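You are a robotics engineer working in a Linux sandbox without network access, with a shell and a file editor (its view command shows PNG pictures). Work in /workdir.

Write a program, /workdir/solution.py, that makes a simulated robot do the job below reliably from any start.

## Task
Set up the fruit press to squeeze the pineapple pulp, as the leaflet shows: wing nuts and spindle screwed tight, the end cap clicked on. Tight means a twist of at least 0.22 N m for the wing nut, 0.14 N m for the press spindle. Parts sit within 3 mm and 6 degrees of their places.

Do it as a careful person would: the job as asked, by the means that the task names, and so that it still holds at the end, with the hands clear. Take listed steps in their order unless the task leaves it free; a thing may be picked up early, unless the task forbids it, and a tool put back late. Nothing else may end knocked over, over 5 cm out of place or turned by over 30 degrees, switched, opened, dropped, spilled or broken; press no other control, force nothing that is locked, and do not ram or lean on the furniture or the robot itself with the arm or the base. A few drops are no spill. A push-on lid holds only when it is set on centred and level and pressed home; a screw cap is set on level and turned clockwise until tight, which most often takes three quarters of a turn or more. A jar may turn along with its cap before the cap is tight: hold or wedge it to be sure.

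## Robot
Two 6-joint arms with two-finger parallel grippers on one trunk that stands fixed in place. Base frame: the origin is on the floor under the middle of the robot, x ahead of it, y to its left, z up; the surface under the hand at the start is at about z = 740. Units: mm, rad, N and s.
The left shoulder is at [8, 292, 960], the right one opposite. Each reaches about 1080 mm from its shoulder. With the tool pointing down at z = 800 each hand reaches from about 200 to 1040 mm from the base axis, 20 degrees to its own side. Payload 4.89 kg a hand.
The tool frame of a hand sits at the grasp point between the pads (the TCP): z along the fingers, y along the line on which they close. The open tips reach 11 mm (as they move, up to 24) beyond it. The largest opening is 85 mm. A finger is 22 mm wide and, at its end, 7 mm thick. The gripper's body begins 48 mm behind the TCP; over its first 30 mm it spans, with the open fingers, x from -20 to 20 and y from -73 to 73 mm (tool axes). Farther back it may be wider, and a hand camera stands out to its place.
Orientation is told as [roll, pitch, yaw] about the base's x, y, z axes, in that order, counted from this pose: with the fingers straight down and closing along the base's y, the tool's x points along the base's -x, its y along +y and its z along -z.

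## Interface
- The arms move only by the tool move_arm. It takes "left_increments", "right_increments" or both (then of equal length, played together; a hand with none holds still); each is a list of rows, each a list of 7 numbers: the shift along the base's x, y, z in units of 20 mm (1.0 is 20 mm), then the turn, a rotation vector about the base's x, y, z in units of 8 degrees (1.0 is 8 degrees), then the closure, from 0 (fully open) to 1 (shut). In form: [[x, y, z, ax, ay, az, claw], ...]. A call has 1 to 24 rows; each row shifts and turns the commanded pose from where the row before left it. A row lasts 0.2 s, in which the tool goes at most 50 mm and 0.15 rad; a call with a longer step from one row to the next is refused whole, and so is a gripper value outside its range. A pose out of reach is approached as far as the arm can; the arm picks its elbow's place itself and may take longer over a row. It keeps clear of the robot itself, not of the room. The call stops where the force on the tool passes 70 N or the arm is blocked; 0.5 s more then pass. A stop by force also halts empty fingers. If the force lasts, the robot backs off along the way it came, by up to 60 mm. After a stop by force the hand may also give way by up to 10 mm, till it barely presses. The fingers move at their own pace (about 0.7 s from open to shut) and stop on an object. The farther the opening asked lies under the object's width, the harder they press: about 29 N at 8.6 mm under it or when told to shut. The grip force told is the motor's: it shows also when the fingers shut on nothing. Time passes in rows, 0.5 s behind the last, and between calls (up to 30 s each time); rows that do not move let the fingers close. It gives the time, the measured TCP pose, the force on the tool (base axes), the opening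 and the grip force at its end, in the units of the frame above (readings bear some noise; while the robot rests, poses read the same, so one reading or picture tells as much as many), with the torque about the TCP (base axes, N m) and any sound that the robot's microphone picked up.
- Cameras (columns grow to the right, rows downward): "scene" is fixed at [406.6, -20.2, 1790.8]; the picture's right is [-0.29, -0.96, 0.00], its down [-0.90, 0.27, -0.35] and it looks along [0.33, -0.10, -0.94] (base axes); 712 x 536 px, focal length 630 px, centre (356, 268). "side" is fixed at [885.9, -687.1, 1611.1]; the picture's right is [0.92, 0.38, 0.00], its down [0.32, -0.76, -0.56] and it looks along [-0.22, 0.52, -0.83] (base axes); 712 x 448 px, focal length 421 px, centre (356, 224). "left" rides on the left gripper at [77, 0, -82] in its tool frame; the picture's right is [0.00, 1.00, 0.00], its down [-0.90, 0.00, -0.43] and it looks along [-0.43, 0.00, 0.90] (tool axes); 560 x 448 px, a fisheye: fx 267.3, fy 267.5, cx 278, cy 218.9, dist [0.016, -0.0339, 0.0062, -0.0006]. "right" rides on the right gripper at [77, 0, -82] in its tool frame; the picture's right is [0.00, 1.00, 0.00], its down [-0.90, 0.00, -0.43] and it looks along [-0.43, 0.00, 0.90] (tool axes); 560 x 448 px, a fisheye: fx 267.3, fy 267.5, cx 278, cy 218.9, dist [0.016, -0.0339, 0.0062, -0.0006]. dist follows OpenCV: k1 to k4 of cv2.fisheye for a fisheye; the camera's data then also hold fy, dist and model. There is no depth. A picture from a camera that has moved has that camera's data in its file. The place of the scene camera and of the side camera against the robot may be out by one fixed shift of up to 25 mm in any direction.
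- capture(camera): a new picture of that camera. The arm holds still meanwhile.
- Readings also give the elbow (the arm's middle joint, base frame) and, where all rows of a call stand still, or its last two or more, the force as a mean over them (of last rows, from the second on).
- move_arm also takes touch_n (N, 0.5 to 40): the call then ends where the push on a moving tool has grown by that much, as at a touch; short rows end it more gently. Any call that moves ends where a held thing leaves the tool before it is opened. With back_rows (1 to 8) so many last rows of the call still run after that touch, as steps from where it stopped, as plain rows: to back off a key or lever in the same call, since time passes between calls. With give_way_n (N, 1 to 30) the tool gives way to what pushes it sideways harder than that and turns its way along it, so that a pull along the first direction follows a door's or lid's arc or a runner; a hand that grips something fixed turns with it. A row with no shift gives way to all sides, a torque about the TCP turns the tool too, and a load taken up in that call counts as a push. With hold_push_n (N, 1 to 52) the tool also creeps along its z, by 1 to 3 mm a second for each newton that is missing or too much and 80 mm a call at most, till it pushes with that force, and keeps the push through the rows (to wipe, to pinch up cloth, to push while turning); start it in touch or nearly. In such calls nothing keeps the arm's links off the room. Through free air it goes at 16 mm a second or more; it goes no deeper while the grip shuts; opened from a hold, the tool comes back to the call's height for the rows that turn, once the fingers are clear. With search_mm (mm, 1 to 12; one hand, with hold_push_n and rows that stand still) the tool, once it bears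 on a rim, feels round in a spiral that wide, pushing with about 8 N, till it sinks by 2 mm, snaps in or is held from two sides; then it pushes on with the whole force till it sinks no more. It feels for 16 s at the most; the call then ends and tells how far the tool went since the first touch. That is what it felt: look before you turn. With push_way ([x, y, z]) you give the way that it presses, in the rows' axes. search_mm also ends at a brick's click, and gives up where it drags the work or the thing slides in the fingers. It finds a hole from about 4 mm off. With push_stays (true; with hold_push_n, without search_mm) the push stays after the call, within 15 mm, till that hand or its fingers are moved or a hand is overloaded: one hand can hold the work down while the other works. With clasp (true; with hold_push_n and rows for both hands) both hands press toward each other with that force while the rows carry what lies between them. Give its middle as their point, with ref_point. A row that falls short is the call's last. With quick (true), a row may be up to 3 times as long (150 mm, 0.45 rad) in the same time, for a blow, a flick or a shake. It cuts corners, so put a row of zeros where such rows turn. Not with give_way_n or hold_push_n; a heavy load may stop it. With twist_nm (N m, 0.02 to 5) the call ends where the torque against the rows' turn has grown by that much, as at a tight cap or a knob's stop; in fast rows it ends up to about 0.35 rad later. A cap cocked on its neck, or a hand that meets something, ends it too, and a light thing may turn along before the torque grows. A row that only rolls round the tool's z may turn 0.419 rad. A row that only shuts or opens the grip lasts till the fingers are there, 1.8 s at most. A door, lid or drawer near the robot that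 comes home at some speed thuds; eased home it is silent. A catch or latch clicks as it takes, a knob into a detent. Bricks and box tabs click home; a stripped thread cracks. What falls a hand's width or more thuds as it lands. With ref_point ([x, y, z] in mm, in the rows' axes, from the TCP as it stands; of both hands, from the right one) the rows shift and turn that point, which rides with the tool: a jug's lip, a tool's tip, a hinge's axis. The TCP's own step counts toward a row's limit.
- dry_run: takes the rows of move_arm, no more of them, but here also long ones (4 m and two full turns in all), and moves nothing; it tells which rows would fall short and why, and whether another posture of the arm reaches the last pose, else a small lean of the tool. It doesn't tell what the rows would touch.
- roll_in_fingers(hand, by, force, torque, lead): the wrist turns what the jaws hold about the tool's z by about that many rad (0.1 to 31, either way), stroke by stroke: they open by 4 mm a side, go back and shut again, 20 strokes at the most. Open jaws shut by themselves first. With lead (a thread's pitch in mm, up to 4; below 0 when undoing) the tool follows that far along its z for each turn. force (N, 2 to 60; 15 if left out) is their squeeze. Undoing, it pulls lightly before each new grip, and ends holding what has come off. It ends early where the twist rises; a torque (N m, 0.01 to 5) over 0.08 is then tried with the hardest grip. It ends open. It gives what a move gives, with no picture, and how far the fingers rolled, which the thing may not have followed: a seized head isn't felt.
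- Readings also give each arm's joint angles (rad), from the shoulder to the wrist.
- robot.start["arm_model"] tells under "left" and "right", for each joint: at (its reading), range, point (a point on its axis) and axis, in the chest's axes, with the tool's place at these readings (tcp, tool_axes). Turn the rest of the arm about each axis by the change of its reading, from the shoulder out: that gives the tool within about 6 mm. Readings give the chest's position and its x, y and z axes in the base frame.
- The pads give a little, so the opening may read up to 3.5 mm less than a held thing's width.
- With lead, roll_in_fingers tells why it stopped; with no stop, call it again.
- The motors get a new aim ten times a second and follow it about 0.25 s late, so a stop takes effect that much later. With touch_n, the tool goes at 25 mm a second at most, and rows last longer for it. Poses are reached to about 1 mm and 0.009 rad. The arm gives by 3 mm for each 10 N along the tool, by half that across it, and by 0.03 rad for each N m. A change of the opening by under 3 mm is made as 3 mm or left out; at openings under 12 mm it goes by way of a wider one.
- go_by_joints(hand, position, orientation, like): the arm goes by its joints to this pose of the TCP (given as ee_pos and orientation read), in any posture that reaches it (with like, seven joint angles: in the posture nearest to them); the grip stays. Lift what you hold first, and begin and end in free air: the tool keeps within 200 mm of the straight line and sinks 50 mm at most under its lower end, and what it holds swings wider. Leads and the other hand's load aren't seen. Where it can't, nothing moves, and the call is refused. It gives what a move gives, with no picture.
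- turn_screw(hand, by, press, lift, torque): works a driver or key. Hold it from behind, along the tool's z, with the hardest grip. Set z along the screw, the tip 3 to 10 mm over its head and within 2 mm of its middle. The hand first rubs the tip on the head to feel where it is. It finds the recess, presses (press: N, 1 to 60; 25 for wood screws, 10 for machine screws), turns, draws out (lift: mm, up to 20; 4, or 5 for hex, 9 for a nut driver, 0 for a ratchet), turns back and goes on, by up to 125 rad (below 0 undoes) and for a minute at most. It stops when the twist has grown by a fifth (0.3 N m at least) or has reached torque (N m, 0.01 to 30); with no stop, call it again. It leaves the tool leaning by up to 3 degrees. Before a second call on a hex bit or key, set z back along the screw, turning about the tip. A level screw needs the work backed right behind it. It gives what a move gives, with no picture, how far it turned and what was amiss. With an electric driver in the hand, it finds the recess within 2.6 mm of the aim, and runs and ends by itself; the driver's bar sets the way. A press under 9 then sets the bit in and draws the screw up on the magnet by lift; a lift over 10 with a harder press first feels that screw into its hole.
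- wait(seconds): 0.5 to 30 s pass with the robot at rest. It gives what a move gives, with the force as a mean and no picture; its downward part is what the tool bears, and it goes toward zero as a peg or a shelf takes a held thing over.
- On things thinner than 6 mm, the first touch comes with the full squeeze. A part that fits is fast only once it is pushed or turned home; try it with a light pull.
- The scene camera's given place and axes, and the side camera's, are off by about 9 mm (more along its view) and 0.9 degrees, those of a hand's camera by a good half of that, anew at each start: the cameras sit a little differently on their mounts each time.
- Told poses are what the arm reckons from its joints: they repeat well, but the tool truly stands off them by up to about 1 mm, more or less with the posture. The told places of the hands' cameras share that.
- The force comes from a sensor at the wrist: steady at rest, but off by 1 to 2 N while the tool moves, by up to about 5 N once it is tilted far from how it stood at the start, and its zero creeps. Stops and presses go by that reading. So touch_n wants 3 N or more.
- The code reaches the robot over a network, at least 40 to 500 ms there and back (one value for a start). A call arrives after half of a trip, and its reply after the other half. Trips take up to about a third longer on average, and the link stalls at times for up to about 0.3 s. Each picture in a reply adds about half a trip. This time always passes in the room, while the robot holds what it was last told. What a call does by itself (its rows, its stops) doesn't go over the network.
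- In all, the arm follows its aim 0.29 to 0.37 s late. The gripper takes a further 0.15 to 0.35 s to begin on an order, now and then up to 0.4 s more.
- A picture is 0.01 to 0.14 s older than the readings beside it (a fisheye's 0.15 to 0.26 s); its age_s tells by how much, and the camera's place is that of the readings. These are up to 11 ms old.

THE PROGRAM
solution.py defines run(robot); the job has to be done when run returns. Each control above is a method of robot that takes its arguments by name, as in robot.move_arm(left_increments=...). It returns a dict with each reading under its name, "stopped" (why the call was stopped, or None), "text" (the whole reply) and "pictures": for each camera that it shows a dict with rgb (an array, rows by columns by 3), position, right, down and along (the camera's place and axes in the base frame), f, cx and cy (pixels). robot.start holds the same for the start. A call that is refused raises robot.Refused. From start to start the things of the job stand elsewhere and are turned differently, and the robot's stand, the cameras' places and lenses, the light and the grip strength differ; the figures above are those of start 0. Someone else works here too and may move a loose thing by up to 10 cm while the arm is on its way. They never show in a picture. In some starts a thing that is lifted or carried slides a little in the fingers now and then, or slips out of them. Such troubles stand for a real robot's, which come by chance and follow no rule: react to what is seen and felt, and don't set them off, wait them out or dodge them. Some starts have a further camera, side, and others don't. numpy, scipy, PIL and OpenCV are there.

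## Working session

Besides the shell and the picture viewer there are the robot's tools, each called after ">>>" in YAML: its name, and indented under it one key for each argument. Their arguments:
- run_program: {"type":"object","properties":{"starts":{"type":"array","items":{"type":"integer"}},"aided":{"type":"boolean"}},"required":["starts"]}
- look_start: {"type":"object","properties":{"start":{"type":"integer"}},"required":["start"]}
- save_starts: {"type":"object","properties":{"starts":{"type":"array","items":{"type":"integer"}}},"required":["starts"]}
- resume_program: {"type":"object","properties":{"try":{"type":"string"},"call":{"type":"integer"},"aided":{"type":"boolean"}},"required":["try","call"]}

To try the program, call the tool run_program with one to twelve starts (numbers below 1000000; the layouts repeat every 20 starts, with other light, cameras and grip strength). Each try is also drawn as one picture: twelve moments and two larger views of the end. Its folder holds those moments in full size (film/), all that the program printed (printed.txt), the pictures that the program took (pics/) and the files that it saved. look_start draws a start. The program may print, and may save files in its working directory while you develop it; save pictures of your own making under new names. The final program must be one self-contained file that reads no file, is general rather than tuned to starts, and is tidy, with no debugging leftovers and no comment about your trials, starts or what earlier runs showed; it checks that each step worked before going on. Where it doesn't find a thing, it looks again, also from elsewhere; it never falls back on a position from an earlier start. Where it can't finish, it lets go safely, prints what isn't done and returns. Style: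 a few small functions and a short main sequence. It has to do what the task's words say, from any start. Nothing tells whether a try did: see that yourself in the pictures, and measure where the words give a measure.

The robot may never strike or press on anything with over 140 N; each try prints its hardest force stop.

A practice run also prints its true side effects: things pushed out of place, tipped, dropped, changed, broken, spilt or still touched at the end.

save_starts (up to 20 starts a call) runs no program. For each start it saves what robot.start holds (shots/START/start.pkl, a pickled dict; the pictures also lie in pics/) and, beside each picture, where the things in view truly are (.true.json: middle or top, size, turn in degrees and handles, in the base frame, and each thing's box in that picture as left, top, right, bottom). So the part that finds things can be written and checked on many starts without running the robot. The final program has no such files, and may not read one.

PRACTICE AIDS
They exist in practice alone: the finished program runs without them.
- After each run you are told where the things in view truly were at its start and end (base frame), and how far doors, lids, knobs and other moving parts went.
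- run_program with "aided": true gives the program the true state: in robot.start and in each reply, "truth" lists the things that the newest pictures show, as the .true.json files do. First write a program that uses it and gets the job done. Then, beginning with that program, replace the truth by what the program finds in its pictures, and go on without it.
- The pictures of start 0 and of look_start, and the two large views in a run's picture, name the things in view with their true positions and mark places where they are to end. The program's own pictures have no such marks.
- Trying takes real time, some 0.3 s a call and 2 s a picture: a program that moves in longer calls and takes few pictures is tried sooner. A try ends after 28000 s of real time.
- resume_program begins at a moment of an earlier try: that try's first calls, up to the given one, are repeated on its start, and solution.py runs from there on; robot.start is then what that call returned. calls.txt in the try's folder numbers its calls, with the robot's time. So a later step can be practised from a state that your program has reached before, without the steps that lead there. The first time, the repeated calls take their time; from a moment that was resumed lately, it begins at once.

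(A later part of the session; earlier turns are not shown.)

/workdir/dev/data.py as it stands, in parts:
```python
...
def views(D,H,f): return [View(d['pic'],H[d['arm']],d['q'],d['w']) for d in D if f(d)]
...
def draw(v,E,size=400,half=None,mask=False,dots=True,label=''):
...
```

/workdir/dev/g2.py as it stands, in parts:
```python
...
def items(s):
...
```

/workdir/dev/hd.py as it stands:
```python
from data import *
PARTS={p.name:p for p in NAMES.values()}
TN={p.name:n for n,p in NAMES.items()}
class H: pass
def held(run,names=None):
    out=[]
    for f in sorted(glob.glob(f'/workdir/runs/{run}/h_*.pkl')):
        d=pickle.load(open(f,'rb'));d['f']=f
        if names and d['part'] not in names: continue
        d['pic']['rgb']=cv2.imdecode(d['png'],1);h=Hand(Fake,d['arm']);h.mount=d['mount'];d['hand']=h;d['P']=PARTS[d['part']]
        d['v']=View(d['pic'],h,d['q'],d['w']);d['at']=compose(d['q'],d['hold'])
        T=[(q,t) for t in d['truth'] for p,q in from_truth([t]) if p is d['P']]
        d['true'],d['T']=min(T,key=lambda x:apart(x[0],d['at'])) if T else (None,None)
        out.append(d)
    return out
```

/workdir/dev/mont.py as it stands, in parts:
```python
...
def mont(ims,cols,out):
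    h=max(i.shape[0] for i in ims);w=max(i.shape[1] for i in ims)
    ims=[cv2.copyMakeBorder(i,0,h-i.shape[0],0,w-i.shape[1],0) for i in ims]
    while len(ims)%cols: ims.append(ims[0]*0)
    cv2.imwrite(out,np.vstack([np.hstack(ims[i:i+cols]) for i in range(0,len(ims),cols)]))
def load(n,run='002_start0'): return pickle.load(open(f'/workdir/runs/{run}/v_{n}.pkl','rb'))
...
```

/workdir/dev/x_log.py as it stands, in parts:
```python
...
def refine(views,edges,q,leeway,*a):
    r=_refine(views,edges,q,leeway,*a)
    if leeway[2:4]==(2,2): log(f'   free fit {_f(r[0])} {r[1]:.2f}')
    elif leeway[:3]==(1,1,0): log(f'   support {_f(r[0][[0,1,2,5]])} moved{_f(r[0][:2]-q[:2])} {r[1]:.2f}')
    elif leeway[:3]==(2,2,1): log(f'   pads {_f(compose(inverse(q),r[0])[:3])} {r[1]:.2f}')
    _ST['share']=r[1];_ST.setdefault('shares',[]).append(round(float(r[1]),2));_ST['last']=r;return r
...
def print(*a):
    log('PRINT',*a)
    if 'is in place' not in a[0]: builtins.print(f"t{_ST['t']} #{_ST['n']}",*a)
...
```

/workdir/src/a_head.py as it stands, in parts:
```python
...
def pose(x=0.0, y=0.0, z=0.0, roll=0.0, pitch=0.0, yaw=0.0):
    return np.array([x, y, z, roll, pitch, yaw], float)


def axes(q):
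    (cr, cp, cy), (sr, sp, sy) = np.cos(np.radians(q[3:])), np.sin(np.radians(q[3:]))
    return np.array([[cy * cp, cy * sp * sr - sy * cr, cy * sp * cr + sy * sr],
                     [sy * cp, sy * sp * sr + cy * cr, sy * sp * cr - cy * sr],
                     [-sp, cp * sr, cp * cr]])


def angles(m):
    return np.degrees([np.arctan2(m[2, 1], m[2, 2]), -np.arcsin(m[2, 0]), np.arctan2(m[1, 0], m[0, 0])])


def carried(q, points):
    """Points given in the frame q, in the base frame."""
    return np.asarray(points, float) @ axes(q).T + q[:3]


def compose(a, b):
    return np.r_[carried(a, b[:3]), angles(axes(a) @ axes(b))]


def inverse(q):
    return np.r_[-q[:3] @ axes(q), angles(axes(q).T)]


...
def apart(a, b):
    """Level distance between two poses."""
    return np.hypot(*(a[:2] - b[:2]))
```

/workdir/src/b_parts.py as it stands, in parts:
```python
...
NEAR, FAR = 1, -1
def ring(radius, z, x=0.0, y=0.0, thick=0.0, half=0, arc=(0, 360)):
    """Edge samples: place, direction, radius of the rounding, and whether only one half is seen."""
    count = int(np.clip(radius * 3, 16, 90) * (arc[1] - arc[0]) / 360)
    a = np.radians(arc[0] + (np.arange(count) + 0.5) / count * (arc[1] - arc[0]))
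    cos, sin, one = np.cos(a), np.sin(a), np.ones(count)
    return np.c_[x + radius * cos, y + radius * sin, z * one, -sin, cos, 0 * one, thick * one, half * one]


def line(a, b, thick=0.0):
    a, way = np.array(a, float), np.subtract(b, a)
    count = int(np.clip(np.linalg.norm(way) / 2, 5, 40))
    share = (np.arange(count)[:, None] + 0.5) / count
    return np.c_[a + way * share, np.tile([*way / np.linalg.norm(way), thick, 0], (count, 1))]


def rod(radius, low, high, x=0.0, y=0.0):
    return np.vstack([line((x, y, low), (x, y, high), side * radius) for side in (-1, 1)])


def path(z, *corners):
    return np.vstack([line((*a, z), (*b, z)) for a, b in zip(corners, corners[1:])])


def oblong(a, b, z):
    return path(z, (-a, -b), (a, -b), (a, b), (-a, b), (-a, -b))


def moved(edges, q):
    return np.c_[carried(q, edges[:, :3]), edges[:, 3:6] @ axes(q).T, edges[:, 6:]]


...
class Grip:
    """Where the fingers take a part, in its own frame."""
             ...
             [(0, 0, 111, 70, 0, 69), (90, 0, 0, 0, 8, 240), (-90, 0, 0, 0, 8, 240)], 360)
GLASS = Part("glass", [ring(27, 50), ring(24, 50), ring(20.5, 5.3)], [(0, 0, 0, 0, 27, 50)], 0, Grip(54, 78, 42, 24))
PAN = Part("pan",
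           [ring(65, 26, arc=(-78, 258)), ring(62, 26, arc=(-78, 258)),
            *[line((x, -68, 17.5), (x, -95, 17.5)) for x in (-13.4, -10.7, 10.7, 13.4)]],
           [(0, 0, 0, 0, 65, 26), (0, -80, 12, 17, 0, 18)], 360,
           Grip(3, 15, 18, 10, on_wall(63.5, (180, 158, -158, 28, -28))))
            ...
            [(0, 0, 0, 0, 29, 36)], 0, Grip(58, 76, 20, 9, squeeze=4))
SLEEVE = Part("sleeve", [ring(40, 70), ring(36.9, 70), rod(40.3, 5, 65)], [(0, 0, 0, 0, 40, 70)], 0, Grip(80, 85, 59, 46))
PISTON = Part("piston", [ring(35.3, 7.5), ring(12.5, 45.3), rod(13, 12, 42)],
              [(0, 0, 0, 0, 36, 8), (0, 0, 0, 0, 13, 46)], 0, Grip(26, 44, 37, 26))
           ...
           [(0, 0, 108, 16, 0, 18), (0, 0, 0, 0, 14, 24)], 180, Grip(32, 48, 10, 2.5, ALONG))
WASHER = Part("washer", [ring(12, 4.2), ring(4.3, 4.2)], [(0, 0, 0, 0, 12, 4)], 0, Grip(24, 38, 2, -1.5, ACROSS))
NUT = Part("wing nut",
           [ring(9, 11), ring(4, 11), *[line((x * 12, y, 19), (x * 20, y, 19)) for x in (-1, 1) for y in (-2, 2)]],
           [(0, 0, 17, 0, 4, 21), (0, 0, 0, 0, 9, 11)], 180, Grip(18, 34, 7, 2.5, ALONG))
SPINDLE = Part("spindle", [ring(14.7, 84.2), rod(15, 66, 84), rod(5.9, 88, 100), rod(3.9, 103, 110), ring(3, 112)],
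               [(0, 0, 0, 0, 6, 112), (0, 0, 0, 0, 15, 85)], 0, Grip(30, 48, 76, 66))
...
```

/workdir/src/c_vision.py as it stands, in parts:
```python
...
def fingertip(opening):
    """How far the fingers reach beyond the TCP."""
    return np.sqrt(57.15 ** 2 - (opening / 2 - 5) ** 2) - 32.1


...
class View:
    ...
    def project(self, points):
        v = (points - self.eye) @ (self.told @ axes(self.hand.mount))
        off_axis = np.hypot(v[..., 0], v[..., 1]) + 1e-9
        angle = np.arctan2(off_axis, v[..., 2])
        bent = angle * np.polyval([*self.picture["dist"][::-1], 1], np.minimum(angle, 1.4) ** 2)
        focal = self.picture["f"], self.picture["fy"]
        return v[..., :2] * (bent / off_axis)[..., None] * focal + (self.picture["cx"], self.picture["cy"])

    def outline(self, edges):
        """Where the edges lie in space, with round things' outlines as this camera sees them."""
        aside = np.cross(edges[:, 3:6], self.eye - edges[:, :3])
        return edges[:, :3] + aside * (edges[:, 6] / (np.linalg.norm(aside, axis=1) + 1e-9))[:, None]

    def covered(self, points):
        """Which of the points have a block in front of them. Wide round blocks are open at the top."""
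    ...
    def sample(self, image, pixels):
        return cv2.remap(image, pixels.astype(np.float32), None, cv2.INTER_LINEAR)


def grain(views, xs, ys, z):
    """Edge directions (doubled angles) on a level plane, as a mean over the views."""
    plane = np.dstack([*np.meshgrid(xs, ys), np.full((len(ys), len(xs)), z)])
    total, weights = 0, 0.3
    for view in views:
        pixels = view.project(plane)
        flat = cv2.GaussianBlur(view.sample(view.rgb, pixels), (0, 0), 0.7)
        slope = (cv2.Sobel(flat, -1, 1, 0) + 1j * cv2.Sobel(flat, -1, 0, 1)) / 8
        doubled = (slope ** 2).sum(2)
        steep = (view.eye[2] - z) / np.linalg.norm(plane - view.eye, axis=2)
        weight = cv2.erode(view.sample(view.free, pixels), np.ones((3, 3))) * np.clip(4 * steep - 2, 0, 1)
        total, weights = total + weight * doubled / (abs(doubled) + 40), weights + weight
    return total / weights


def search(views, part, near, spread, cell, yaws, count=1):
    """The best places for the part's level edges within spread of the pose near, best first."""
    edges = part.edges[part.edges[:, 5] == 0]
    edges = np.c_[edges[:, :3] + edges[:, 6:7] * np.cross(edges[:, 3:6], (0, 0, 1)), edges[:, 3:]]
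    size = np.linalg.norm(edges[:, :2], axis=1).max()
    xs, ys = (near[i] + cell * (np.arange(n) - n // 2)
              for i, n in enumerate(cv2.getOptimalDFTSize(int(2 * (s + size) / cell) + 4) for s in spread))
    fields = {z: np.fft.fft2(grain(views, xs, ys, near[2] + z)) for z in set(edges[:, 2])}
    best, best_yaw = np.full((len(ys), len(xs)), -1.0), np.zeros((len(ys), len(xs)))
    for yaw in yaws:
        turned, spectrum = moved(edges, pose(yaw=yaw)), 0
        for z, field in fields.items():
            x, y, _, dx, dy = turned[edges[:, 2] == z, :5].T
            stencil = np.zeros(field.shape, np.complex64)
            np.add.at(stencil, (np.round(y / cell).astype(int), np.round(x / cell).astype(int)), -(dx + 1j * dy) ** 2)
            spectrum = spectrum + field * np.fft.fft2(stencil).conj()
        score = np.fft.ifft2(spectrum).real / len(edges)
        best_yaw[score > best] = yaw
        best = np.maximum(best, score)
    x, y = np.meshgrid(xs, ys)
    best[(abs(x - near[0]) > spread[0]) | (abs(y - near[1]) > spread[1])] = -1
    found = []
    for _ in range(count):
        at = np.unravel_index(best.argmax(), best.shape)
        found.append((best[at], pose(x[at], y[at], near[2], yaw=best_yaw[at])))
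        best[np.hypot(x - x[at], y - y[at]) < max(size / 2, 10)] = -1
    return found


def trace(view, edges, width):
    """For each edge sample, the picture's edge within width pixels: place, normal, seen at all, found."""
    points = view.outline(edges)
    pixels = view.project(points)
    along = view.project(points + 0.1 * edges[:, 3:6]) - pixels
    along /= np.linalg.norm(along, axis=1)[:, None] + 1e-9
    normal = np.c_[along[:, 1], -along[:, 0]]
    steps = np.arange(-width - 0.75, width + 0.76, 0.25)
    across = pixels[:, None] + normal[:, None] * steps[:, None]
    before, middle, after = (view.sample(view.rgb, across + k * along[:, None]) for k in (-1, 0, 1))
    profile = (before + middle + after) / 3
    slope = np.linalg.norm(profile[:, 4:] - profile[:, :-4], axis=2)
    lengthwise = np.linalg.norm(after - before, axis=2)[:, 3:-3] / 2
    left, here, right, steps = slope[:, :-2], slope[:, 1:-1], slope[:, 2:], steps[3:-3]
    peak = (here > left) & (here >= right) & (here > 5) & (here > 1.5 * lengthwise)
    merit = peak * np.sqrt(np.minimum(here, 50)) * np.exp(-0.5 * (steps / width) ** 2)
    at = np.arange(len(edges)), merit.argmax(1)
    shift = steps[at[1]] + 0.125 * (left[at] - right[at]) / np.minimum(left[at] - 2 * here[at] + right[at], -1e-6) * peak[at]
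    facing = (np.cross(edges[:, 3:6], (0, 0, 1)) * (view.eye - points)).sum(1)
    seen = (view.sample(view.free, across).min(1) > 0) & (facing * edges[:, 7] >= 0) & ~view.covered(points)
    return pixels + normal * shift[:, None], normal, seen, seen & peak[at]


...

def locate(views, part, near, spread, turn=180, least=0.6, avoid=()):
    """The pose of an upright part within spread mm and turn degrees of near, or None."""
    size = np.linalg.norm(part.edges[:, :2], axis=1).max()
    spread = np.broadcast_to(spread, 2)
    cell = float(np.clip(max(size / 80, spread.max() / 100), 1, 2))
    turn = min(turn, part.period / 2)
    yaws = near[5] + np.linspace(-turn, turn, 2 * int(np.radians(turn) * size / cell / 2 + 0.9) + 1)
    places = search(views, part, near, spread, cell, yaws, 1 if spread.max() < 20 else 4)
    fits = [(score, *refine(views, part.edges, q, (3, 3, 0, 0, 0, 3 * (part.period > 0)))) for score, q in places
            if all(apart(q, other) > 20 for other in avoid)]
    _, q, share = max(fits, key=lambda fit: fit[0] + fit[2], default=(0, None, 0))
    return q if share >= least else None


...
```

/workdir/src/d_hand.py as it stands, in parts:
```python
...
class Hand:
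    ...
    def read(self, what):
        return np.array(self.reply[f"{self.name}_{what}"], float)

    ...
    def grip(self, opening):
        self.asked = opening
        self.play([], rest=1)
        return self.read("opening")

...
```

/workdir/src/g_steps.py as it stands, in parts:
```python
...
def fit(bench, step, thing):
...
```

View /tmp/m.png

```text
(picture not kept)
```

```bash
cd /workdir/dev && cat > geo.py <<'E'
from hd import *
# at-grasp views (part still on its support, pose known) for measuring geometry
def first_views(name):
    out=[]
    for run in sorted(glob.glob('/workdir/runs/01[45]_start*')):
        for d in held(run.split('/')[-1],[name]):
            if d['true'] is not None and d['at'][2]<765 and apart(d['q'],d['at'])<70 and d['q'][2]<850:
                q,sh=refine([d['v']],d['P'].edges,np.r_[d['at'][:2],d['true'][2],0,0,d['at'][5]],(1,1,0,0,0,1*(d['P'].period>0)),(3,2,1.5))
                if sh>.6: out.append((d['v'],q))
    return out
def strength(V,E):
    s=[]
    for v,q in V:
        e=moved(E,q);px,n,seen,found=trace(v,e,1.0);r=((v.project(v.outline(e))-px)*n).sum(1)
        s.append(((abs(r)<.8)&found).sum()/max(seen.sum(),1))
    return np.mean(s)
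E
python3 - <<'E'
from geo import *
V=first_views('pan');print(len(V))
def lugs(f): return np.vstack([moved(f,pose(yaw=a)) for a in range(0,360,60)])
for z in (9,10,11,12,13,14):
    print('z',z,'tang',' '.join(f'{r}:{strength(V,lugs(line((-3,r,z),(3,r,z)))):.2f}' for r in (40.5,41.5,42.5,43.5,44.5,45.5,46.5)),'| rad',' '.join(f'{w}:{strength(V,lugs(np.vstack([line((s*w,42,z),(s*w,45,z)) for s in (-1,1)]))):.2f}' for w in (3,4,5,6)))
print('bottom',[f'{r},{z}:{strength(V,ring(r,z,half=NEAR)):.2f}' for r in (64.5,65,65.5) for z in (0,1)])
print('floor',[f'{r},{z}:{strength(V,ring(r,z,half=FAR)):.2f}' for r in (61.5,62,62.5) for z in (3,4)])
print('rim',[f'{r},{z}:{strength(V,ring(r,z)):.2f}' for r in (61.5,62,62.5,64.5,65,65.5) for z in (25.5,26)])
mont([draw(v,moved(np.vstack([PAN.edges,lugs(moved(oblong(4,2,12),pose(y=43.5)))]),q),size=700,dots=i%2==0) for i,(v,q) in enumerate([V[0],V[0],V[3],V[3]])],2,'/tmp/m.png')
E
```

```text
20
z 9 tang 40.5:0.23 41.5:0.22 42.5:0.26 43.5:0.29 44.5:0.13 45.5:0.27 46.5:0.50 | rad 3:0.10 4:0.17 5:0.24 6:0.25
z 10 tang 40.5:0.24 41.5:0.15 42.5:0.16 43.5:0.29 44.5:0.35 45.5:0.39 46.5:0.39 | rad 3:0.06 4:0.20 5:0.23 6:0.21
z 11 tang 40.5:0.25 41.5:0.09 42.5:0.12 43.5:0.31 44.5:0.67 45.5:0.36 46.5:0.23 | rad 3:0.08 4:0.17 5:0.25 6:0.14
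z 12 tang 40.5:0.19 41.5:0.12 42.5:0.18 43.5:0.40 44.5:0.68 45.5:0.25 46.5:0.10 | rad 3:0.10 4:0.13 5:0.24 6:0.13
z 13 tang 40.5:0.17 41.5:0.20 42.5:0.24 43.5:0.48 44.5:0.54 45.5:0.29 46.5:0.34 | rad 3:0.10 4:0.19 5:0.14 6:0.17
z 14 tang 40.5:0.23 41.5:0.30 42.5:0.33 43.5:0.30 44.5:0.35 45.5:0.50 46.5:0.23 | rad 3:0.14 4:0.15 5:0.10 6:0.14
bottom ['64.5,0:0.57', '64.5,1:0.43', '65,0:0.45', '65,1:0.60', '65.5,0:0.12', '65.5,1:0.14']
floor ['61.5,3:0.26', '61.5,4:0.50', '62,3:0.44', '62,4:0.62', '62.5,3:0.50', '62.5,4:0.44']
rim ['61.5,25.5:0.28', '61.5,26:0.44', '62,25.5:0.74', '62,26:0.80', '62.5,25.5:0.42', '62.5,26:0.33', '64.5,25.5:0.15', '64.5,26:0.36', '65,25.5:0.78', '65,26:0.89', '65.5,25.5:0.51', '65.5,26:0.45']
```

View /tmp/m.png

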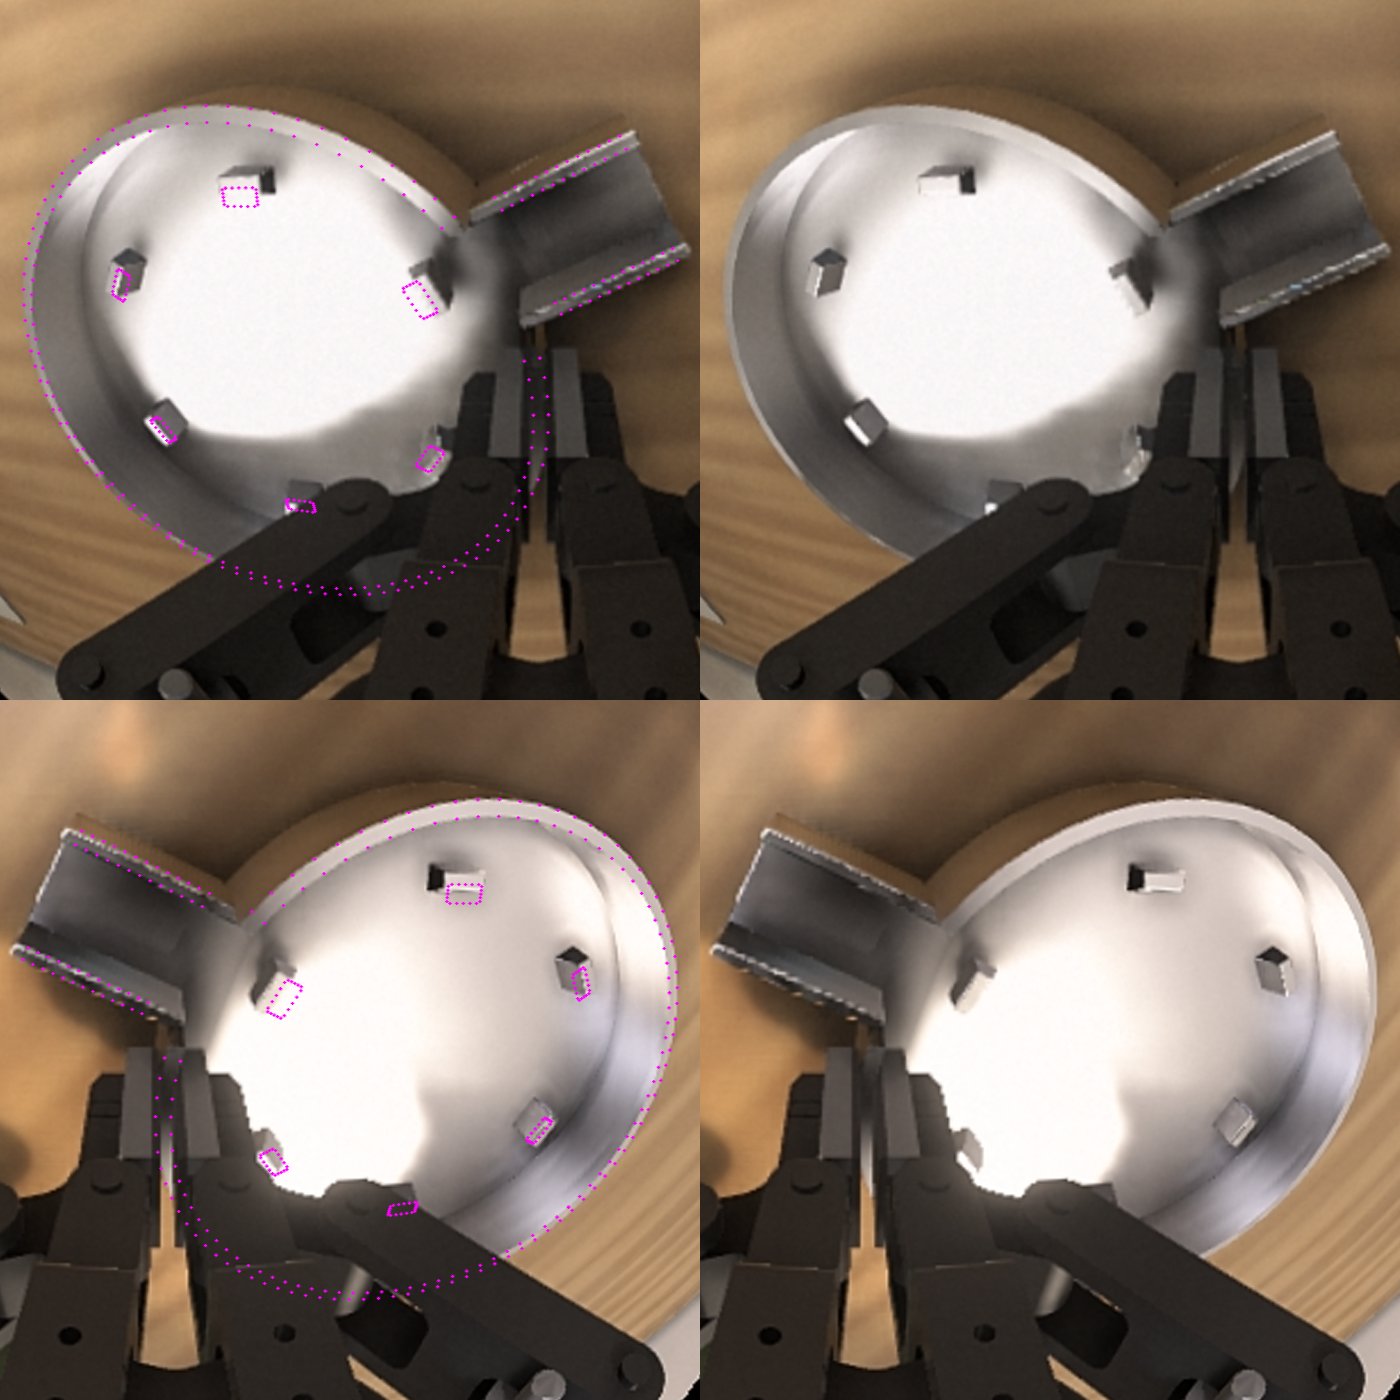

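```bash
cd /workdir/dev && python3 - <<'E'
from geo import *
import itertools
def scan(V,label,f,*grids):
    r=sorted(((strength(V,f(*p)),p) for p in itertools.product(*grids)),reverse=True)[:3]
    print(' ',label,' '.join(f'{tuple(round(float(x),1) for x in p)}:{s:.2f}' for s,p in r))
A=np.arange
def lugs(f): return np.vstack([moved(f,pose(yaw=a)) for a in range(0,360,60)])
V=first_views('pan')[::2];print('pan')
scan(V,'lug out',lambda r,z:lugs(line((-4,r,z),(4,r,z))),A(46,49,.5),A(8,12.1,1))
scan(V,'lug side',lambda w,z:lugs(np.vstack([line((s*w,44.5,z),(s*w,47,z-1)) for s in (-1,1)])),A(4,6.1,.5),A(10,12.6,.5))
scan(V,'spout end',lambda y,z:line((-9,-y,z),(9,-y,z)),A(95,99,.5),A(0,5,1))
scan(V,'spout posts',lambda y,x:np.vstack([line((s*x,-y,3),(s*x,-y,16)) for s in (-1,1)]),A(95,99,.5),(10.7,12,13.4))
V=first_views('glass')[::2];print('glass',len(V))
scan(V,'bottom',lambda r,z:ring(r,z,half=NEAR),A(21,28,.5),(0,1))
scan(V,'side',lambda a,b:np.vstack([line((0,0,4),(0,0,44),1),line((0,0,4),(0,0,44),-1)])*np.c_[np.ones((40,6)),np.tile(np.linspace(a,b,20),2),np.ones(40)],A(22,28,1),A(26,28,.5))
V=first_views('sleeve')[::2];print('sleeve',len(V))
scan(V,'bottom',lambda r,z:ring(r,z,half=NEAR),A(39,41.1,.5),(0,1))
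scan(V,'inner bottom',lambda r,z:ring(r,z,half=FAR),A(36,38.1,.5),(0,1))
V=first_views('piston')[::2];print('piston',len(V))
scan(V,'bottom',lambda r,z:ring(r,z,half=NEAR),A(34.5,36.6,.5),(0,1))
scan(V,'stem foot',lambda r,z:ring(r,z,half=NEAR),A(12.5,14,.5),(7,7.5,8,8.5))
V=first_views('washer')[::2];print('washer',len(V))
scan(V,'bottom',lambda r,z:ring(r,z,half=NEAR),A(11.5,12.6,.25),(0,.5))
scan(V,'hole bottom',lambda r,z:ring(r,z,half=FAR),A(4,4.8,.2),(0,.5))
V=first_views('wing nut')[::2];print('nut',len(V))
scan(V,'bottom',lambda r,z:ring(r,z,half=NEAR),A(8.5,9.6,.25),(0,.5))
scan(V,'top',lambda r,z:ring(r,z),A(8.5,9.6,.25),A(10,12.1,.5))
scan(V,'hole',lambda r,z:ring(r,z),A(3.6,4.7,.2),A(10,12.1,.5))
scan(V,'wing tops',lambda y,z0,z1:np.vstack([line((x*9,s*y,z0),(x*17,s*y,z1)) for x in(-1,1) for s in(-1,1)]),(1.6,2),A(11,22,2),A(17,22,2))
scan(V,'wing tips',lambda x,z:np.vstack([line((s*x,-1.2,z),(s*x,1.2,z)) for s in(-1,1)]),A(15,22.1,1),A(10,22,1))
V=first_views('spindle')[::2];print('spindle',len(V))
scan(V,'collar bottom',lambda r,z:ring(r,z,half=NEAR),A(14.5,15.6,.5),A(63,67,1))
scan(V,'shoulder',lambda r,z:ring(r,z,half=NEAR),A(5.5,6.6,.25),A(99,103,.5))
scan(V,'top',lambda r,z:ring(r,z),A(2.5,4.3,.25),A(110.5,113,.5))
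V=first_views('wheel')[::2];print('wheel',len(V))
scan(V,'hub bottom',lambda r,z:ring(r,z,half=NEAR),A(12.5,13.6,.5),A(0,3,1))
E
```

```text
pan
  lug out (48.0, 12.0):0.85 (47.5, 12.0):0.67 (47.0, 9.0):0.55
  lug side (5.0, 12.0):0.51 (5.0, 12.5):0.50 (4.5, 12.0):0.45
  spout end (97.0, 4.0):0.68 (96.5, 4.0):0.56 (96.0, 4.0):0.53
  spout posts (97.0, 12.0):0.49 (97.0, 13.4):0.44 (96.5, 13.4):0.43
glass 10
  bottom (21.5, 0.0):0.87 (23.0, 0.0):0.84 (23.5, 1.0):0.81
  side (26.0, 27.5):0.54 (23.0, 26.5):0.53 (23.0, 26.0):0.51
sleeve 8
  bottom (40.0, 0.0):0.88 (40.0, 1.0):0.85 (40.5, 1.0):0.78
  inner bottom (36.0, 1.0):0.64 (37.0, 0.0):0.64 (36.5, 0.0):0.63
piston 8
  bottom (35.5, 1.0):0.68 (35.0, 0.0):0.63 (35.5, 0.0):0.57
  stem foot (12.5, 8.5):0.76 (12.5, 8.0):0.73 (12.5, 7.5):0.54
washer 16
  bottom (12.2, 0.0):0.79 (12.5, 0.5):0.78 (12.0, 0.0):0.74
  hole bottom (4.0, 0.5):0.35 (4.4, 0.0):0.32 (4.2, 0.0):0.32
nut 17
  bottom (9.0, 0.5):0.64 (9.2, 0.5):0.64 (8.8, 0.0):0.61
  top (9.2, 11.0):0.64 (9.5, 11.0):0.59 (9.0, 11.0):0.56
  hole (4.2, 11.0):1.00 (4.0, 11.0):1.00 (4.0, 11.5):0.93
  wing tops (2.0, 11.0, 17.0):0.91 (2.0, 11.0, 19.0):0.90 (2.0, 13.0, 17.0):0.85
  wing tips (18.0, 17.0):0.66 (21.0, 21.0):0.65 (22.0, 14.0):0.52
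spindle 8
  collar bottom (14.5, 66.0):0.65 (14.5, 65.0):0.47 (15.0, 66.0):0.27
  shoulder (5.5, 101.5):0.76 (5.8, 102.0):0.62 (6.0, 100.0):0.61
  top (3.0, 112.0):0.80 (2.8, 112.0):0.72 (4.2, 111.0):0.59
wheel 6
  hub bottom (13.5, 1.0):0.70 (13.0, 0.0):0.64 (13.0, 1.0):0.45
```

```bash
cd /workdir && python3 - <<'E'
def sub(f,a,b):
    s=open(f).read(); assert s.count(a)==1,(f,a,s.count(a)); open(f,'w').write(s.replace(a,b))
b='src/b_parts.py'
sub(b,'[ring(27, 50), ring(24, 50), ring(20.5, 5.3)], [(0, 0, 0, 0, 27, 50)], 0, Grip(54, 78, 42, 24))','[ring(27, 50), ring(24, 50), ring(20.5, 5.3), ring(23.2, 0, half=NEAR)],\n             [(0, 0, 0, 0, 27, 50)], 0, Grip(54, 78, 42, 24))')
sub(b,'''           [ring(65, 26, arc=(-78, 258)), ring(62, 26, arc=(-78, 258)),
            *[line((x, -68, 17.5), (x, -95, 17.5)) for x in (-13.4, -10.7, 10.7, 13.4)]],''','''           [*[ring(radius, z, half=half, arc=(-78, 258))
              for radius, z, half in ((65, 26, 0), (62, 26, 0), (64.8, 0.4, NEAR), (62, 4, FAR))],
            *[line((x, -68, 17.5), (x, -95, 17.5)) for x in (-13.4, -10.7, 10.7, 13.4)], line((-9, -97, 4), (9, -97, 4)),
            *[moved(oblong(5, 1.8, 12), compose(pose(yaw=yaw), pose(y=46.2))) for yaw in range(0, 360, 60)]],''')
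sub(b,'[ring(40, 70), ring(36.9, 70), rod(40.3, 5, 65)], [(0, 0, 0, 0, 40, 70)], 0, Grip(80, 85, 59, 46))','[ring(40, 70), ring(36.9, 70), rod(40.3, 5, 65), ring(40, 0.3, half=NEAR)],\n              [(0, 0, 0, 0, 40, 70)], 0, Grip(80, 85, 59, 46))')
sub(b,'[ring(35.3, 7.5), ring(12.5, 45.3), rod(13, 12, 42)]','[ring(35.3, 7.5), ring(12.5, 45.3), rod(13, 12, 42), ring(35.3, 0.3, half=NEAR), ring(12.6, 8.2, half=NEAR)]')
sub(b,'[ring(12, 4.2), ring(4.3, 4.2)], [(0, 0, 0, 0, 12, 4)]','[ring(12, 4.2), ring(4.3, 4.2), ring(12.1, 0, half=NEAR)],\n              [(0, 0, 0, 0, 12, 4)]')
sub(b,'[ring(9, 11), ring(4, 11), *[line((x * 12, y, 19), (x * 20, y, 19)) for x in (-1, 1) for y in (-2, 2)]],','[ring(9.1, 11), ring(4.1, 11), ring(9, 0.2, half=NEAR),\n            *[line((x * 11, y, 17), (x * 19, y, 17)) for x in (-1, 1) for y in (-2, 2)]],')
sub(b,'rod(3.9, 103, 110), ring(3, 112)]','rod(3.9, 103, 110), ring(3, 112),\n                           ring(14.5, 66, half=NEAR), ring(5.5, 101.5, half=NEAR)]')
c='src/c_vision.py'
sub(c,'''        aside = np.cross(edges[:, 3:6], self.eye - edges[:, :3])
        return edges[:, :3] + aside * (edges[:, 6] / (np.linalg.norm(aside, axis=1) + 1e-9))[:, None]
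''','''        aside = np.cross(edges[..., 3:6], self.eye - edges[..., :3])
        return edges[..., :3] + aside * edges[..., 6:7] / (np.linalg.norm(aside, axis=-1, keepdims=True) + 1e-9)

    def meet(self, edges):
        """For each edge sample: its point, its pixel, its direction in the picture, and whether it faces the camera."""
        points = self.outline(edges)
        pixels = self.project(points)
        along = self.project(points + 0.1 * edges[..., 3:6]) - pixels
        along /= np.linalg.norm(along, axis=-1, keepdims=True) + 1e-9
        return points, pixels, along, (edges[..., 7:] * (self.eye - points)).sum(-1) >= 0
''')
sub(c,'''    points = view.outline(edges)
    pixels = view.project(points)
    along = view.project(points + 0.1 * edges[:, 3:6]) - pixels
    along /= np.linalg.norm(along, axis=1)[:, None] + 1e-9
''','''    points, pixels, along, facing = view.meet(edges)
''')
sub(c,'''    facing = (np.cross(edges[:, 3:6], (0, 0, 1)) * (view.eye - points)).sum(1)
    seen = (view.sample(view.free, across).min(1) > 0) & (facing * edges[:, 7] >= 0) & ~view.covered(points)''','''    seen = (view.sample(view.free, across).min(1) > 0) & facing & ~view.covered(points)''')
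sub(c,'''        flat = cv2.GaussianBlur(view.sample(view.rgb, pixels), (0, 0), 0.7)
        slope = (cv2.Sobel(flat, -1, 1, 0) + 1j * cv2.Sobel(flat, -1, 0, 1)) / 8
        doubled = (slope ** 2).sum(2)
''','')
sub(c,'total + weight * doubled / (abs(doubled) + 40), weights + weight','total + weight * directions(view.sample(view.rgb, pixels)), weights + weight')
sub(c,'''def grain(views, xs, ys, z):
    """Edge directions (doubled angles) on a level plane, as a mean over the views."""''','''def directions(image):
    """Each pixel's edge direction as a complex number of twice its angle, of size 1 at a clear edge."""
    image = cv2.GaussianBlur(image, (0, 0), 0.7)
    doubled = -(((cv2.Sobel(image, -1, 1, 0) + 1j * cv2.Sobel(image, -1, 0, 1)) / 8) ** 2).sum(2)
    return doubled / (abs(doubled) + 40)


def rate(views, edges, poses):
    """How well the edges lie on the pictures' edges, for each of many poses."""
    edges = edges[::len(edges) // 100 + 1]
    fields = [np.dstack([field.real, field.imag]) for field in (directions(view.rgb) for view in views)]
    scores = []
    for batch in np.array_split(poses, len(poses) // 2000 + 1):
        placed, total, count = moved(edges, batch), 0, 0
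        for view, field in zip(views, fields):
            _, pixels, along, facing = view.meet(placed)
            seen = view.sample(view.free, pixels) * facing
            (x, y), (real, imag) = along.T, view.sample(field, pixels).T
            total, count = total + (seen * (real * (x * x - y * y) + imag * 2 * x * y).T).sum(1), count + seen.sum(1)
        scores.append(total / np.maximum(count, 0.4 * len(edges) * len(views)))
    return np.concatenate(scores)


def grain(views, xs, ys, z):
    """Edge directions on a level plane, as a mean over the views."""''')
sub(c,'np.round(x / cell).astype(int)), -(dx + 1j * dy) ** 2)','np.round(x / cell).astype(int)), (dx + 1j * dy) ** 2)')
sub(b,'''    """Edge samples: place, direction, radius of the rounding, and whether only one half is seen."""''','''    """Edge samples: place, direction, radius of the rounding, and the side from which alone it is seen."""''')
sub(b,'thick * one, half * one]','thick * one, half * cos, half * sin, 0 * one]')
sub(b,'thick, 0], (count, 1))]','thick, 0, 0, 0], (count, 1))]')
sub(b,'''    return np.c_[carried(q, edges[:, :3]), edges[:, 3:6] @ axes(q).T, edges[:, 6:]]''','''    """The edges at the pose q, or at each of many poses."""
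    turn = np.swapaxes(axes(q), -1, -2)
    place = edges[:, :3] @ turn + q[..., None, :3]
    return np.concatenate([place, edges[:, 3:6] @ turn, place[..., :1] * 0 + edges[:, 6:7], edges[:, 7:] @ turn], -1)''')
sub('src/a_head.py','''    (cr, cp, cy), (sr, sp, sy) = np.cos(np.radians(q[3:])), np.sin(np.radians(q[3:]))
    return np.array([[cy * cp, cy * sp * sr - sy * cr, cy * sp * cr + sy * sr],
                     [sy * cp, sy * sp * sr + cy * cr, sy * sp * cr - cy * sr],
                     [-sp, cp * sr, cp * cr]])
''','''    return Rotation.from_euler("xyz", q[..., 3:], degrees=True).as_matrix()
''')
E
python3 - <<'E'
import sys;sys.path.insert(0,'/workdir/dev')
from sol import *
import time,scipy;print(scipy.__version__)
q=pose(1,2,3,10,20,30);t=time.time()
for i in range(1000): axes(q)
print((time.time()-t),'ms per call', angles(axes(q)))
E
```

```text
1.16.1
0.008109569549560547 ms per call [10. 20. 30.]
```

```bash
cd /workdir && python3 - <<'E'
def sub(f,a,b):
    s=open(f).read(); assert s.count(a)==1,(f,a,s.count(a)); open(f,'w').write(s.replace(a,b))
a='src/a_head.py'
sub(a,'''def angles(m):
    return np.degrees([np.arctan2(m[2, 1], m[2, 2]), -np.arcsin(m[2, 0]), np.arctan2(m[1, 0], m[0, 0])])
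''','''def angles(matrix):
    return Rotation.from_matrix(matrix).as_euler("xyz", degrees=True)
''')
sub(a,'    return np.r_[carried(a, b[:3]), angles(axes(a) @ axes(b))]','    return np.concatenate([carried(a, b[..., :3]), angles(axes(a) @ axes(b))], -1)')
sub('src/c_vision.py','def locate(','''def explore(views, edges, q, spread):
    """Like refine, for a pose that may be further off than the edges lie apart. The nearer of equal fits wins."""
    random, spread = np.random.default_rng(0), np.array(spread)
    tried = random.normal(0, 0.5, (4000, 6))
    for size in (0.15, 0.06, 0):
        best = tried[np.argsort(-rate(views, edges, compose(q, tried * spread)))[:24]]
        tried = np.repeat(best, 50, 0) + random.normal(0, size, (1200, 6))
    fits = [refine(views, edges, compose(q, x * spread), spread / 3, (2.5, 1.5, 1.5)) for x in (np.zeros(6), *best[::8])]
    return max(fits, key=lambda fit: fit[1] - 0.015 * np.linalg.norm(fit[0][:3] - q[:3]))


def locate(''')
E
cd dev && cat > ih.py <<'E'
from hd import *
import sys,time,collections
from multiprocessing import Pool
def spread(part): return (9,0,9,4,8,5) if part is PAN else (9,0,9,0,8,0)
def job(run):
    rng=np.random.default_rng(1);out=[];base=np.zeros(3);first=None
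    for d in held(run):
        P=d['P'];v=d['v'];pads=pose(z=8-fingertip(P.grip.width))
        if d['true'] is None: continue
        grasp=d['q'][2]<850 and d['at'][2]<765
        if grasp: blind=d['hold'].copy();base=(d['at']-d['true'])[:3]
        edges=moved(P.edges,compose(inverse(pads),blind));c=compose(v.q,pads)
        res=[]
        for pert in (pose(),pose(*rng.uniform(-6,6,3)*(1,0,1),0,rng.uniform(-3,3))):
            q,sh=explore([v],edges,compose(c,pert),spread(P));at=compose(q,compose(inverse(pads),blind))
            res.append((compose(inverse(c),q),sh,(at-d['true'])[:3]-base))
        out.append((P.name,d['f'][14:],grasp,res,(compose(v.q,blind)-d['true'])[:3]-base))
    return out
if __name__=='__main__':
    t=time.time();runs=[r.split('/')[-1] for r in sorted(glob.glob('/workdir/runs/014_start*'))]
    R=sum(Pool(2).map(job,runs),[]);pickle.dump(R,open('/tmp/ih.pkl','wb'));print(len(R),time.time()-t)
E
export OMP_NUM_THREADS=1 OPENBLAS_NUM_THREADS=1; timeout 560 python3 ih.py; cat > ihs.py <<'E'
import pickle,numpy as np,collections
np.set_printoptions(precision=1,suppress=True,linewidth=200)
R=pickle.load(open('/tmp/ih.pkl','rb'));D=collections.defaultdict(list)
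for r in R: D[r[0]].append(r)
for k,v in D.items():
    calm=[r for r in v if abs(r[4]).max()<2];d=np.array([r[3][0][0] for r in calm]);e=np.array([r[3][1][0] for r in calm]);sh=np.array([r[3][0][1] for r in calm])
    print(f'{k:9s} n{len(calm)} share {np.median(sh):.2f} min {sh.min():.2f} mean',d.mean(0)[[0,2,4]],'sd',d.std(0)[[0,2,4]],'max',abs(d).max(0)[[0,2,3,4,5]],'| perturbed sd',e.std(0)[[0,2,4]],'miss',(abs(e-d)[:,:3].max(1)>2).sum())
for r in R:
    if abs(r[4]).max()>=2 or abs(r[3][0][2]).max()>2.5: print(r[0],r[1],'blind err',r[4],'fit err',r[3][0][2],round(r[3][0][1],2),r[3][0][0])
E
python3 ihs.py
```

```text
453 160.9952642917633
glass     n40 share 0.81 min 0.61 mean [ 0.3 -0.2  0.1] sd [0.3 0.5 0.2] max [0.8 0.9 0.  0.5 0. ] | perturbed sd [0.3 0.5 0.2] miss 0
pan       n33 share 0.77 min 0.61 mean [ 0.3 -0.8 -0.2] sd [0.7 0.5 0.3] max [3.3 2.  0.8 0.9 4.7] | perturbed sd [0.7 0.6 0.3] miss 0
pulp      n33 share 0.78 min 0.66 mean [-0.2 -0.1  0.8] sd [0.3 0.5 1.5] max [0.7 1.4 0.  5.7 0. ] | perturbed sd [0.4 0.5 1.6] miss 0
sleeve    n32 share 0.78 min 0.59 mean [-0.2 -0.3 -0. ] sd [0.2 0.3 0.1] max [0.6 0.6 0.  0.3 0. ] | perturbed sd [0.3 0.6 0.1] miss 1
piston    n32 share 0.75 min 0.55 mean [ 0.8 -0.7  1.1] sd [0.7 0.6 1.4] max [1.8 1.8 0.  2.8 0. ] | perturbed sd [0.8 0.7 1.6] miss 0
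crossbar  n29 share 0.83 min 0.58 mean [-0.2  0.1 -0.1] sd [0.3 0.6 0.4] max [0.8 1.1 0.  1.  0. ] | perturbed sd [0.3 0.6 0.4] miss 0
washer    n64 share 0.93 min 0.70 mean [-0.2  0.1 -1.4] sd [0.7 0.8 1.1] max [1.8 2.5 0.  4.4 0. ] | perturbed sd [0.7 0.9 1.2] miss 0
wing nut  n65 share 0.67 min 0.33 mean [ 0.1 -0.1  0.5] sd [1.  1.6 1.7] max [4.9 8.8 0.  9.3 0. ] | perturbed sd [1.  1.6 2.5] miss 0
spindle   n29 share 0.62 min 0.30 mean [ 0.2 -0.7  0.4] sd [0.6 0.9 0.8] max [1.3 2.6 0.  2.5 0. ] | perturbed sd [0.6 1.  0.9] miss 1
wheel     n32 share 0.72 min 0.55 mean [-0.1  0.3  1.6] sd [0.4 0.4 0.7] max [1.  1.5 0.  2.2 0. ] | perturbed sd [0.4 0.5 0.7] miss 0
cap       n32 share 0.89 min 0.58 mean [-0.6  0.9 -0.2] sd [0.4 0.8 0.7] max [1.8 3.  0.  1.9 0. ] | perturbed sd [0.4 0.7 0.7] miss 0
glass 014_start10/h_040.pkl blind err [-0.5  0.2 -8.6] fit err [-0.4 -0.5 -0.5] 0.7 [ 0.5  0.   8.1 -0.  -0.4 -0. ]
glass 014_start10/h_042.pkl blind err [-0.6 -0.2 -8. ] fit err [-0.5 -0.9 -0. ] 0.73 [ 0.5 -0.   8.  -0.  -0.3  0. ]
glass 014_start10/h_044.pkl blind err [-0.7 -0.3 -8.2] fit err [-0.6 -0.7  0.2] 0.72 [ 0.2  0.   8.4 -0.  -0.3  0. ]
crossbar 014_start10/h_141.pkl blind err [0.1 0.8 4.7] fit err [0.2 0.8 1.6] 0.78 [ 0.  -0.  -3.1  0.  -0.5  0. ]
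crossbar 014_start10/h_143.pkl blind err [-0.2 -0.1  4.7] fit err [ 0.  -0.1  1.4] 0.74 [ 0.2  0.  -3.3  0.  -0.2 -0. ]
crossbar 014_start10/h_145.pkl blind err [ 0.6 -0.3  4.9] fit err [ 0.9 -0.2  1.9] 0.7 [ 0.1  0.  -3.  -0.  -1.  -0. ]
spindle 014_start10/h_377.pkl blind err [-0.  -0.3  2.8] fit err [ 7.1 -1.4  0.6] 0.4 [-0.3 -0.  -2.6  0.   5.3  0. ]
spindle 014_start10/h_379.pkl blind err [-0.6 -0.3  2.6] fit err [ 0.7 -0.4 -0.3] 0.71 [-0.1 -0.  -2.9  0.   0.9  0. ]
spindle 014_start10/h_381.pkl blind err [-0.5 -0.1  4.4] fit err [ 0.6 -0.2 -0. ] 0.64 [-0.2 -0.  -4.4 -0.   0.7  0. ]
washer 014_start11/h_193.pkl blind err [-0.6 -0.1 -0.9] fit err [ 1.1  0.6 -2.7] 0.72 [ 1.3  0.  -1.7 -0.  -3.9  0. ]
wing nut 014_start11/h_323.pkl blind err [-0.4  0.8  0.9] fit err [-2.2  4.5 -7.8] 0.73 [ 4.9 -0.  -8.8  0.   4.   0. ]
pan 014_start12/h_062.pkl blind err [0.3 0.3 2. ] fit err [-0.6  1.3  1.3] 0.8 [ 0.3  0.  -0.2 -0.5 -0.2  1.5]
pan 014_start13/h_063.pkl blind err [1.3 2.3 1.6] fit err [1.4 1.  0.3] 0.6 [-0.1  0.  -0.9 -0.3 -0.5 -1.1]
pan 014_start13/h_067.pkl blind err [2.1 1.9 1. ] fit err [ 2.1  0.9 -0.7] 0.64 [-0.2 -0.1 -1.2 -0.5 -0.4 -1. ]
pan 014_start14/h_060.pkl blind err [ 0.4 -0.7  4. ] fit err [-0.8 -0.1  1.6] 0.77 [ 3.5 -0.  -1.7 -0.6 -1.1  4.6]
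pan 014_start14/h_064.pkl blind err [0.4 0.2 6.4] fit err [-0.9  1.   3.8] 0.72 [ 3.5 -0.1 -1.9 -0.6 -0.9  4.7]
pan 014_start14/h_070.pkl blind err [0.4 0.7 4.5] fit err [-1.3  1.5  3.8] 0.74 [ 4.3 -0.1  0.  -0.6 -0.   5.5]
pan 014_start14/h_072.pkl blind err [ 0.9 -0.5  2.9] fit err [-0.9  0.4  2.4] 0.75 [ 4.2 -0.1  0.4 -0.7  0.   5.4]
pan 014_start14/h_074.pkl blind err [ 1.1 -0.   5.3] fit err [-0.5  0.9  4.4] 0.67 [ 4.3 -0.1 -0.4 -0.5  0.   5.5]
pan 014_start14/h_080.pkl blind err [0.8 0.5 4. ] fit err [-0.6  1.3  3.9] 0.7 [ 4.7 -0.   0.4 -0.5  0.8  5.5]
pan 014_start14/h_082.pkl blind err [-0.1  0.6  3.6] fit err [-1.7  1.4  3.4] 0.71 [ 4.7 -0.1  0.4 -0.5  0.9  5.5]
pan 014_start14/h_084.pkl blind err [0.4 0.4 3.5] fit err [-1.3  1.2  3.3] 0.67 [ 4.6 -0.1  0.4 -0.4  0.9  5.5]
pan 014_start16/h_061.pkl blind err [ 2.2 -0.9  2. ] fit err [ 1.8 -0.3  1.4] 0.84 [ 0.6 -0.  -0.6  0.  -0.3  1.3]
pan 014_start16/h_063.pkl blind err [ 2.3 -1.2  2. ] fit err [ 1.9 -0.6  1.3] 0.83 [ 0.7 -0.  -0.8  0.1 -0.3  1.3]
pan 014_start16/h_065.pkl blind err [ 2.5 -1.2  0.8] fit err [ 2.2 -0.7  0.2] 0.77 [ 0.8 -0.  -0.8  0.1 -0.3  1.3]
pan 014_start2/h_060.pkl blind err [-0.5  1.4  2.4] fit err [-1.1  0.9  1.2] 0.85 [ 0.5 -0.  -0.7  0.5 -0.8 -1.4]
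pan 014_start4/h_061.pkl blind err [-0.4 -1.8  3.1] fit err [-1.8 -1.   2.3] 0.7 [ 1.1  0.  -0.3  0.4 -0.2 -2.5]
pan 014_start4/h_063.pkl blind err [-0.3 -1.7  3.3] fit err [-1.6 -1.   2.4] 0.69 [ 1.2 -0.  -0.5  0.4 -0.2 -2.5]
pan 014_start4/h_065.pkl blind err [-0.8 -2.   1.5] fit err [-2.4 -1.2  0.4] 0.7 [ 1.   0.  -0.7  0.4 -0.2 -2.6]
pulp 014_start4/h_091.pkl blind err [-3.1  1.1 -0.6] fit err [ 0.4 -0.8 -0.1] 0.82 [ 3.7  0.   0.5 -0.  -0.6  0. ]
pulp 014_start4/h_093.pkl blind err [-3.4  1.   0.1] fit err [-0.2 -0.7  0.6] 0.74 [ 3.7  0.   0.5 -0.   0.3  0. ]
pulp 014_start4/h_095.pkl blind err [-3.3  1.4 -0.4] fit err [ 3.4 -2.1  2.2] 0.55 [  1.9  -0.    1.9   0.  -19.2  -0. ]
wing nut 014_start6/h_309.pkl blind err [0. 0. 0.] fit err [ 3.9 -0.6 -7.1] 0.47 [ 4.3 -0.  -7.1 -0.   1.5 -0. ]
cap 014_start6/h_487.pkl blind err [-0.8 -0.5  0.2] fit err [-1.6 -0.5  2.8] 0.86 [-1.1  0.   2.6 -0.  -1.5  0. ]
pan 014_start7/h_060.pkl blind err [-0.8  1.   3.2] fit err [-0.6  0.5  0.5] 0.79 [ 0.4  0.  -2.   0.7 -0.2  0. ]
glass 014_start9/h_044.pkl blind err [ 0.3  0.3 -5.1] fit err [ 1.1  0.  -0.5] 0.59 [ 0.8  0.   4.6 -0.  -0.2 -0. ]
```

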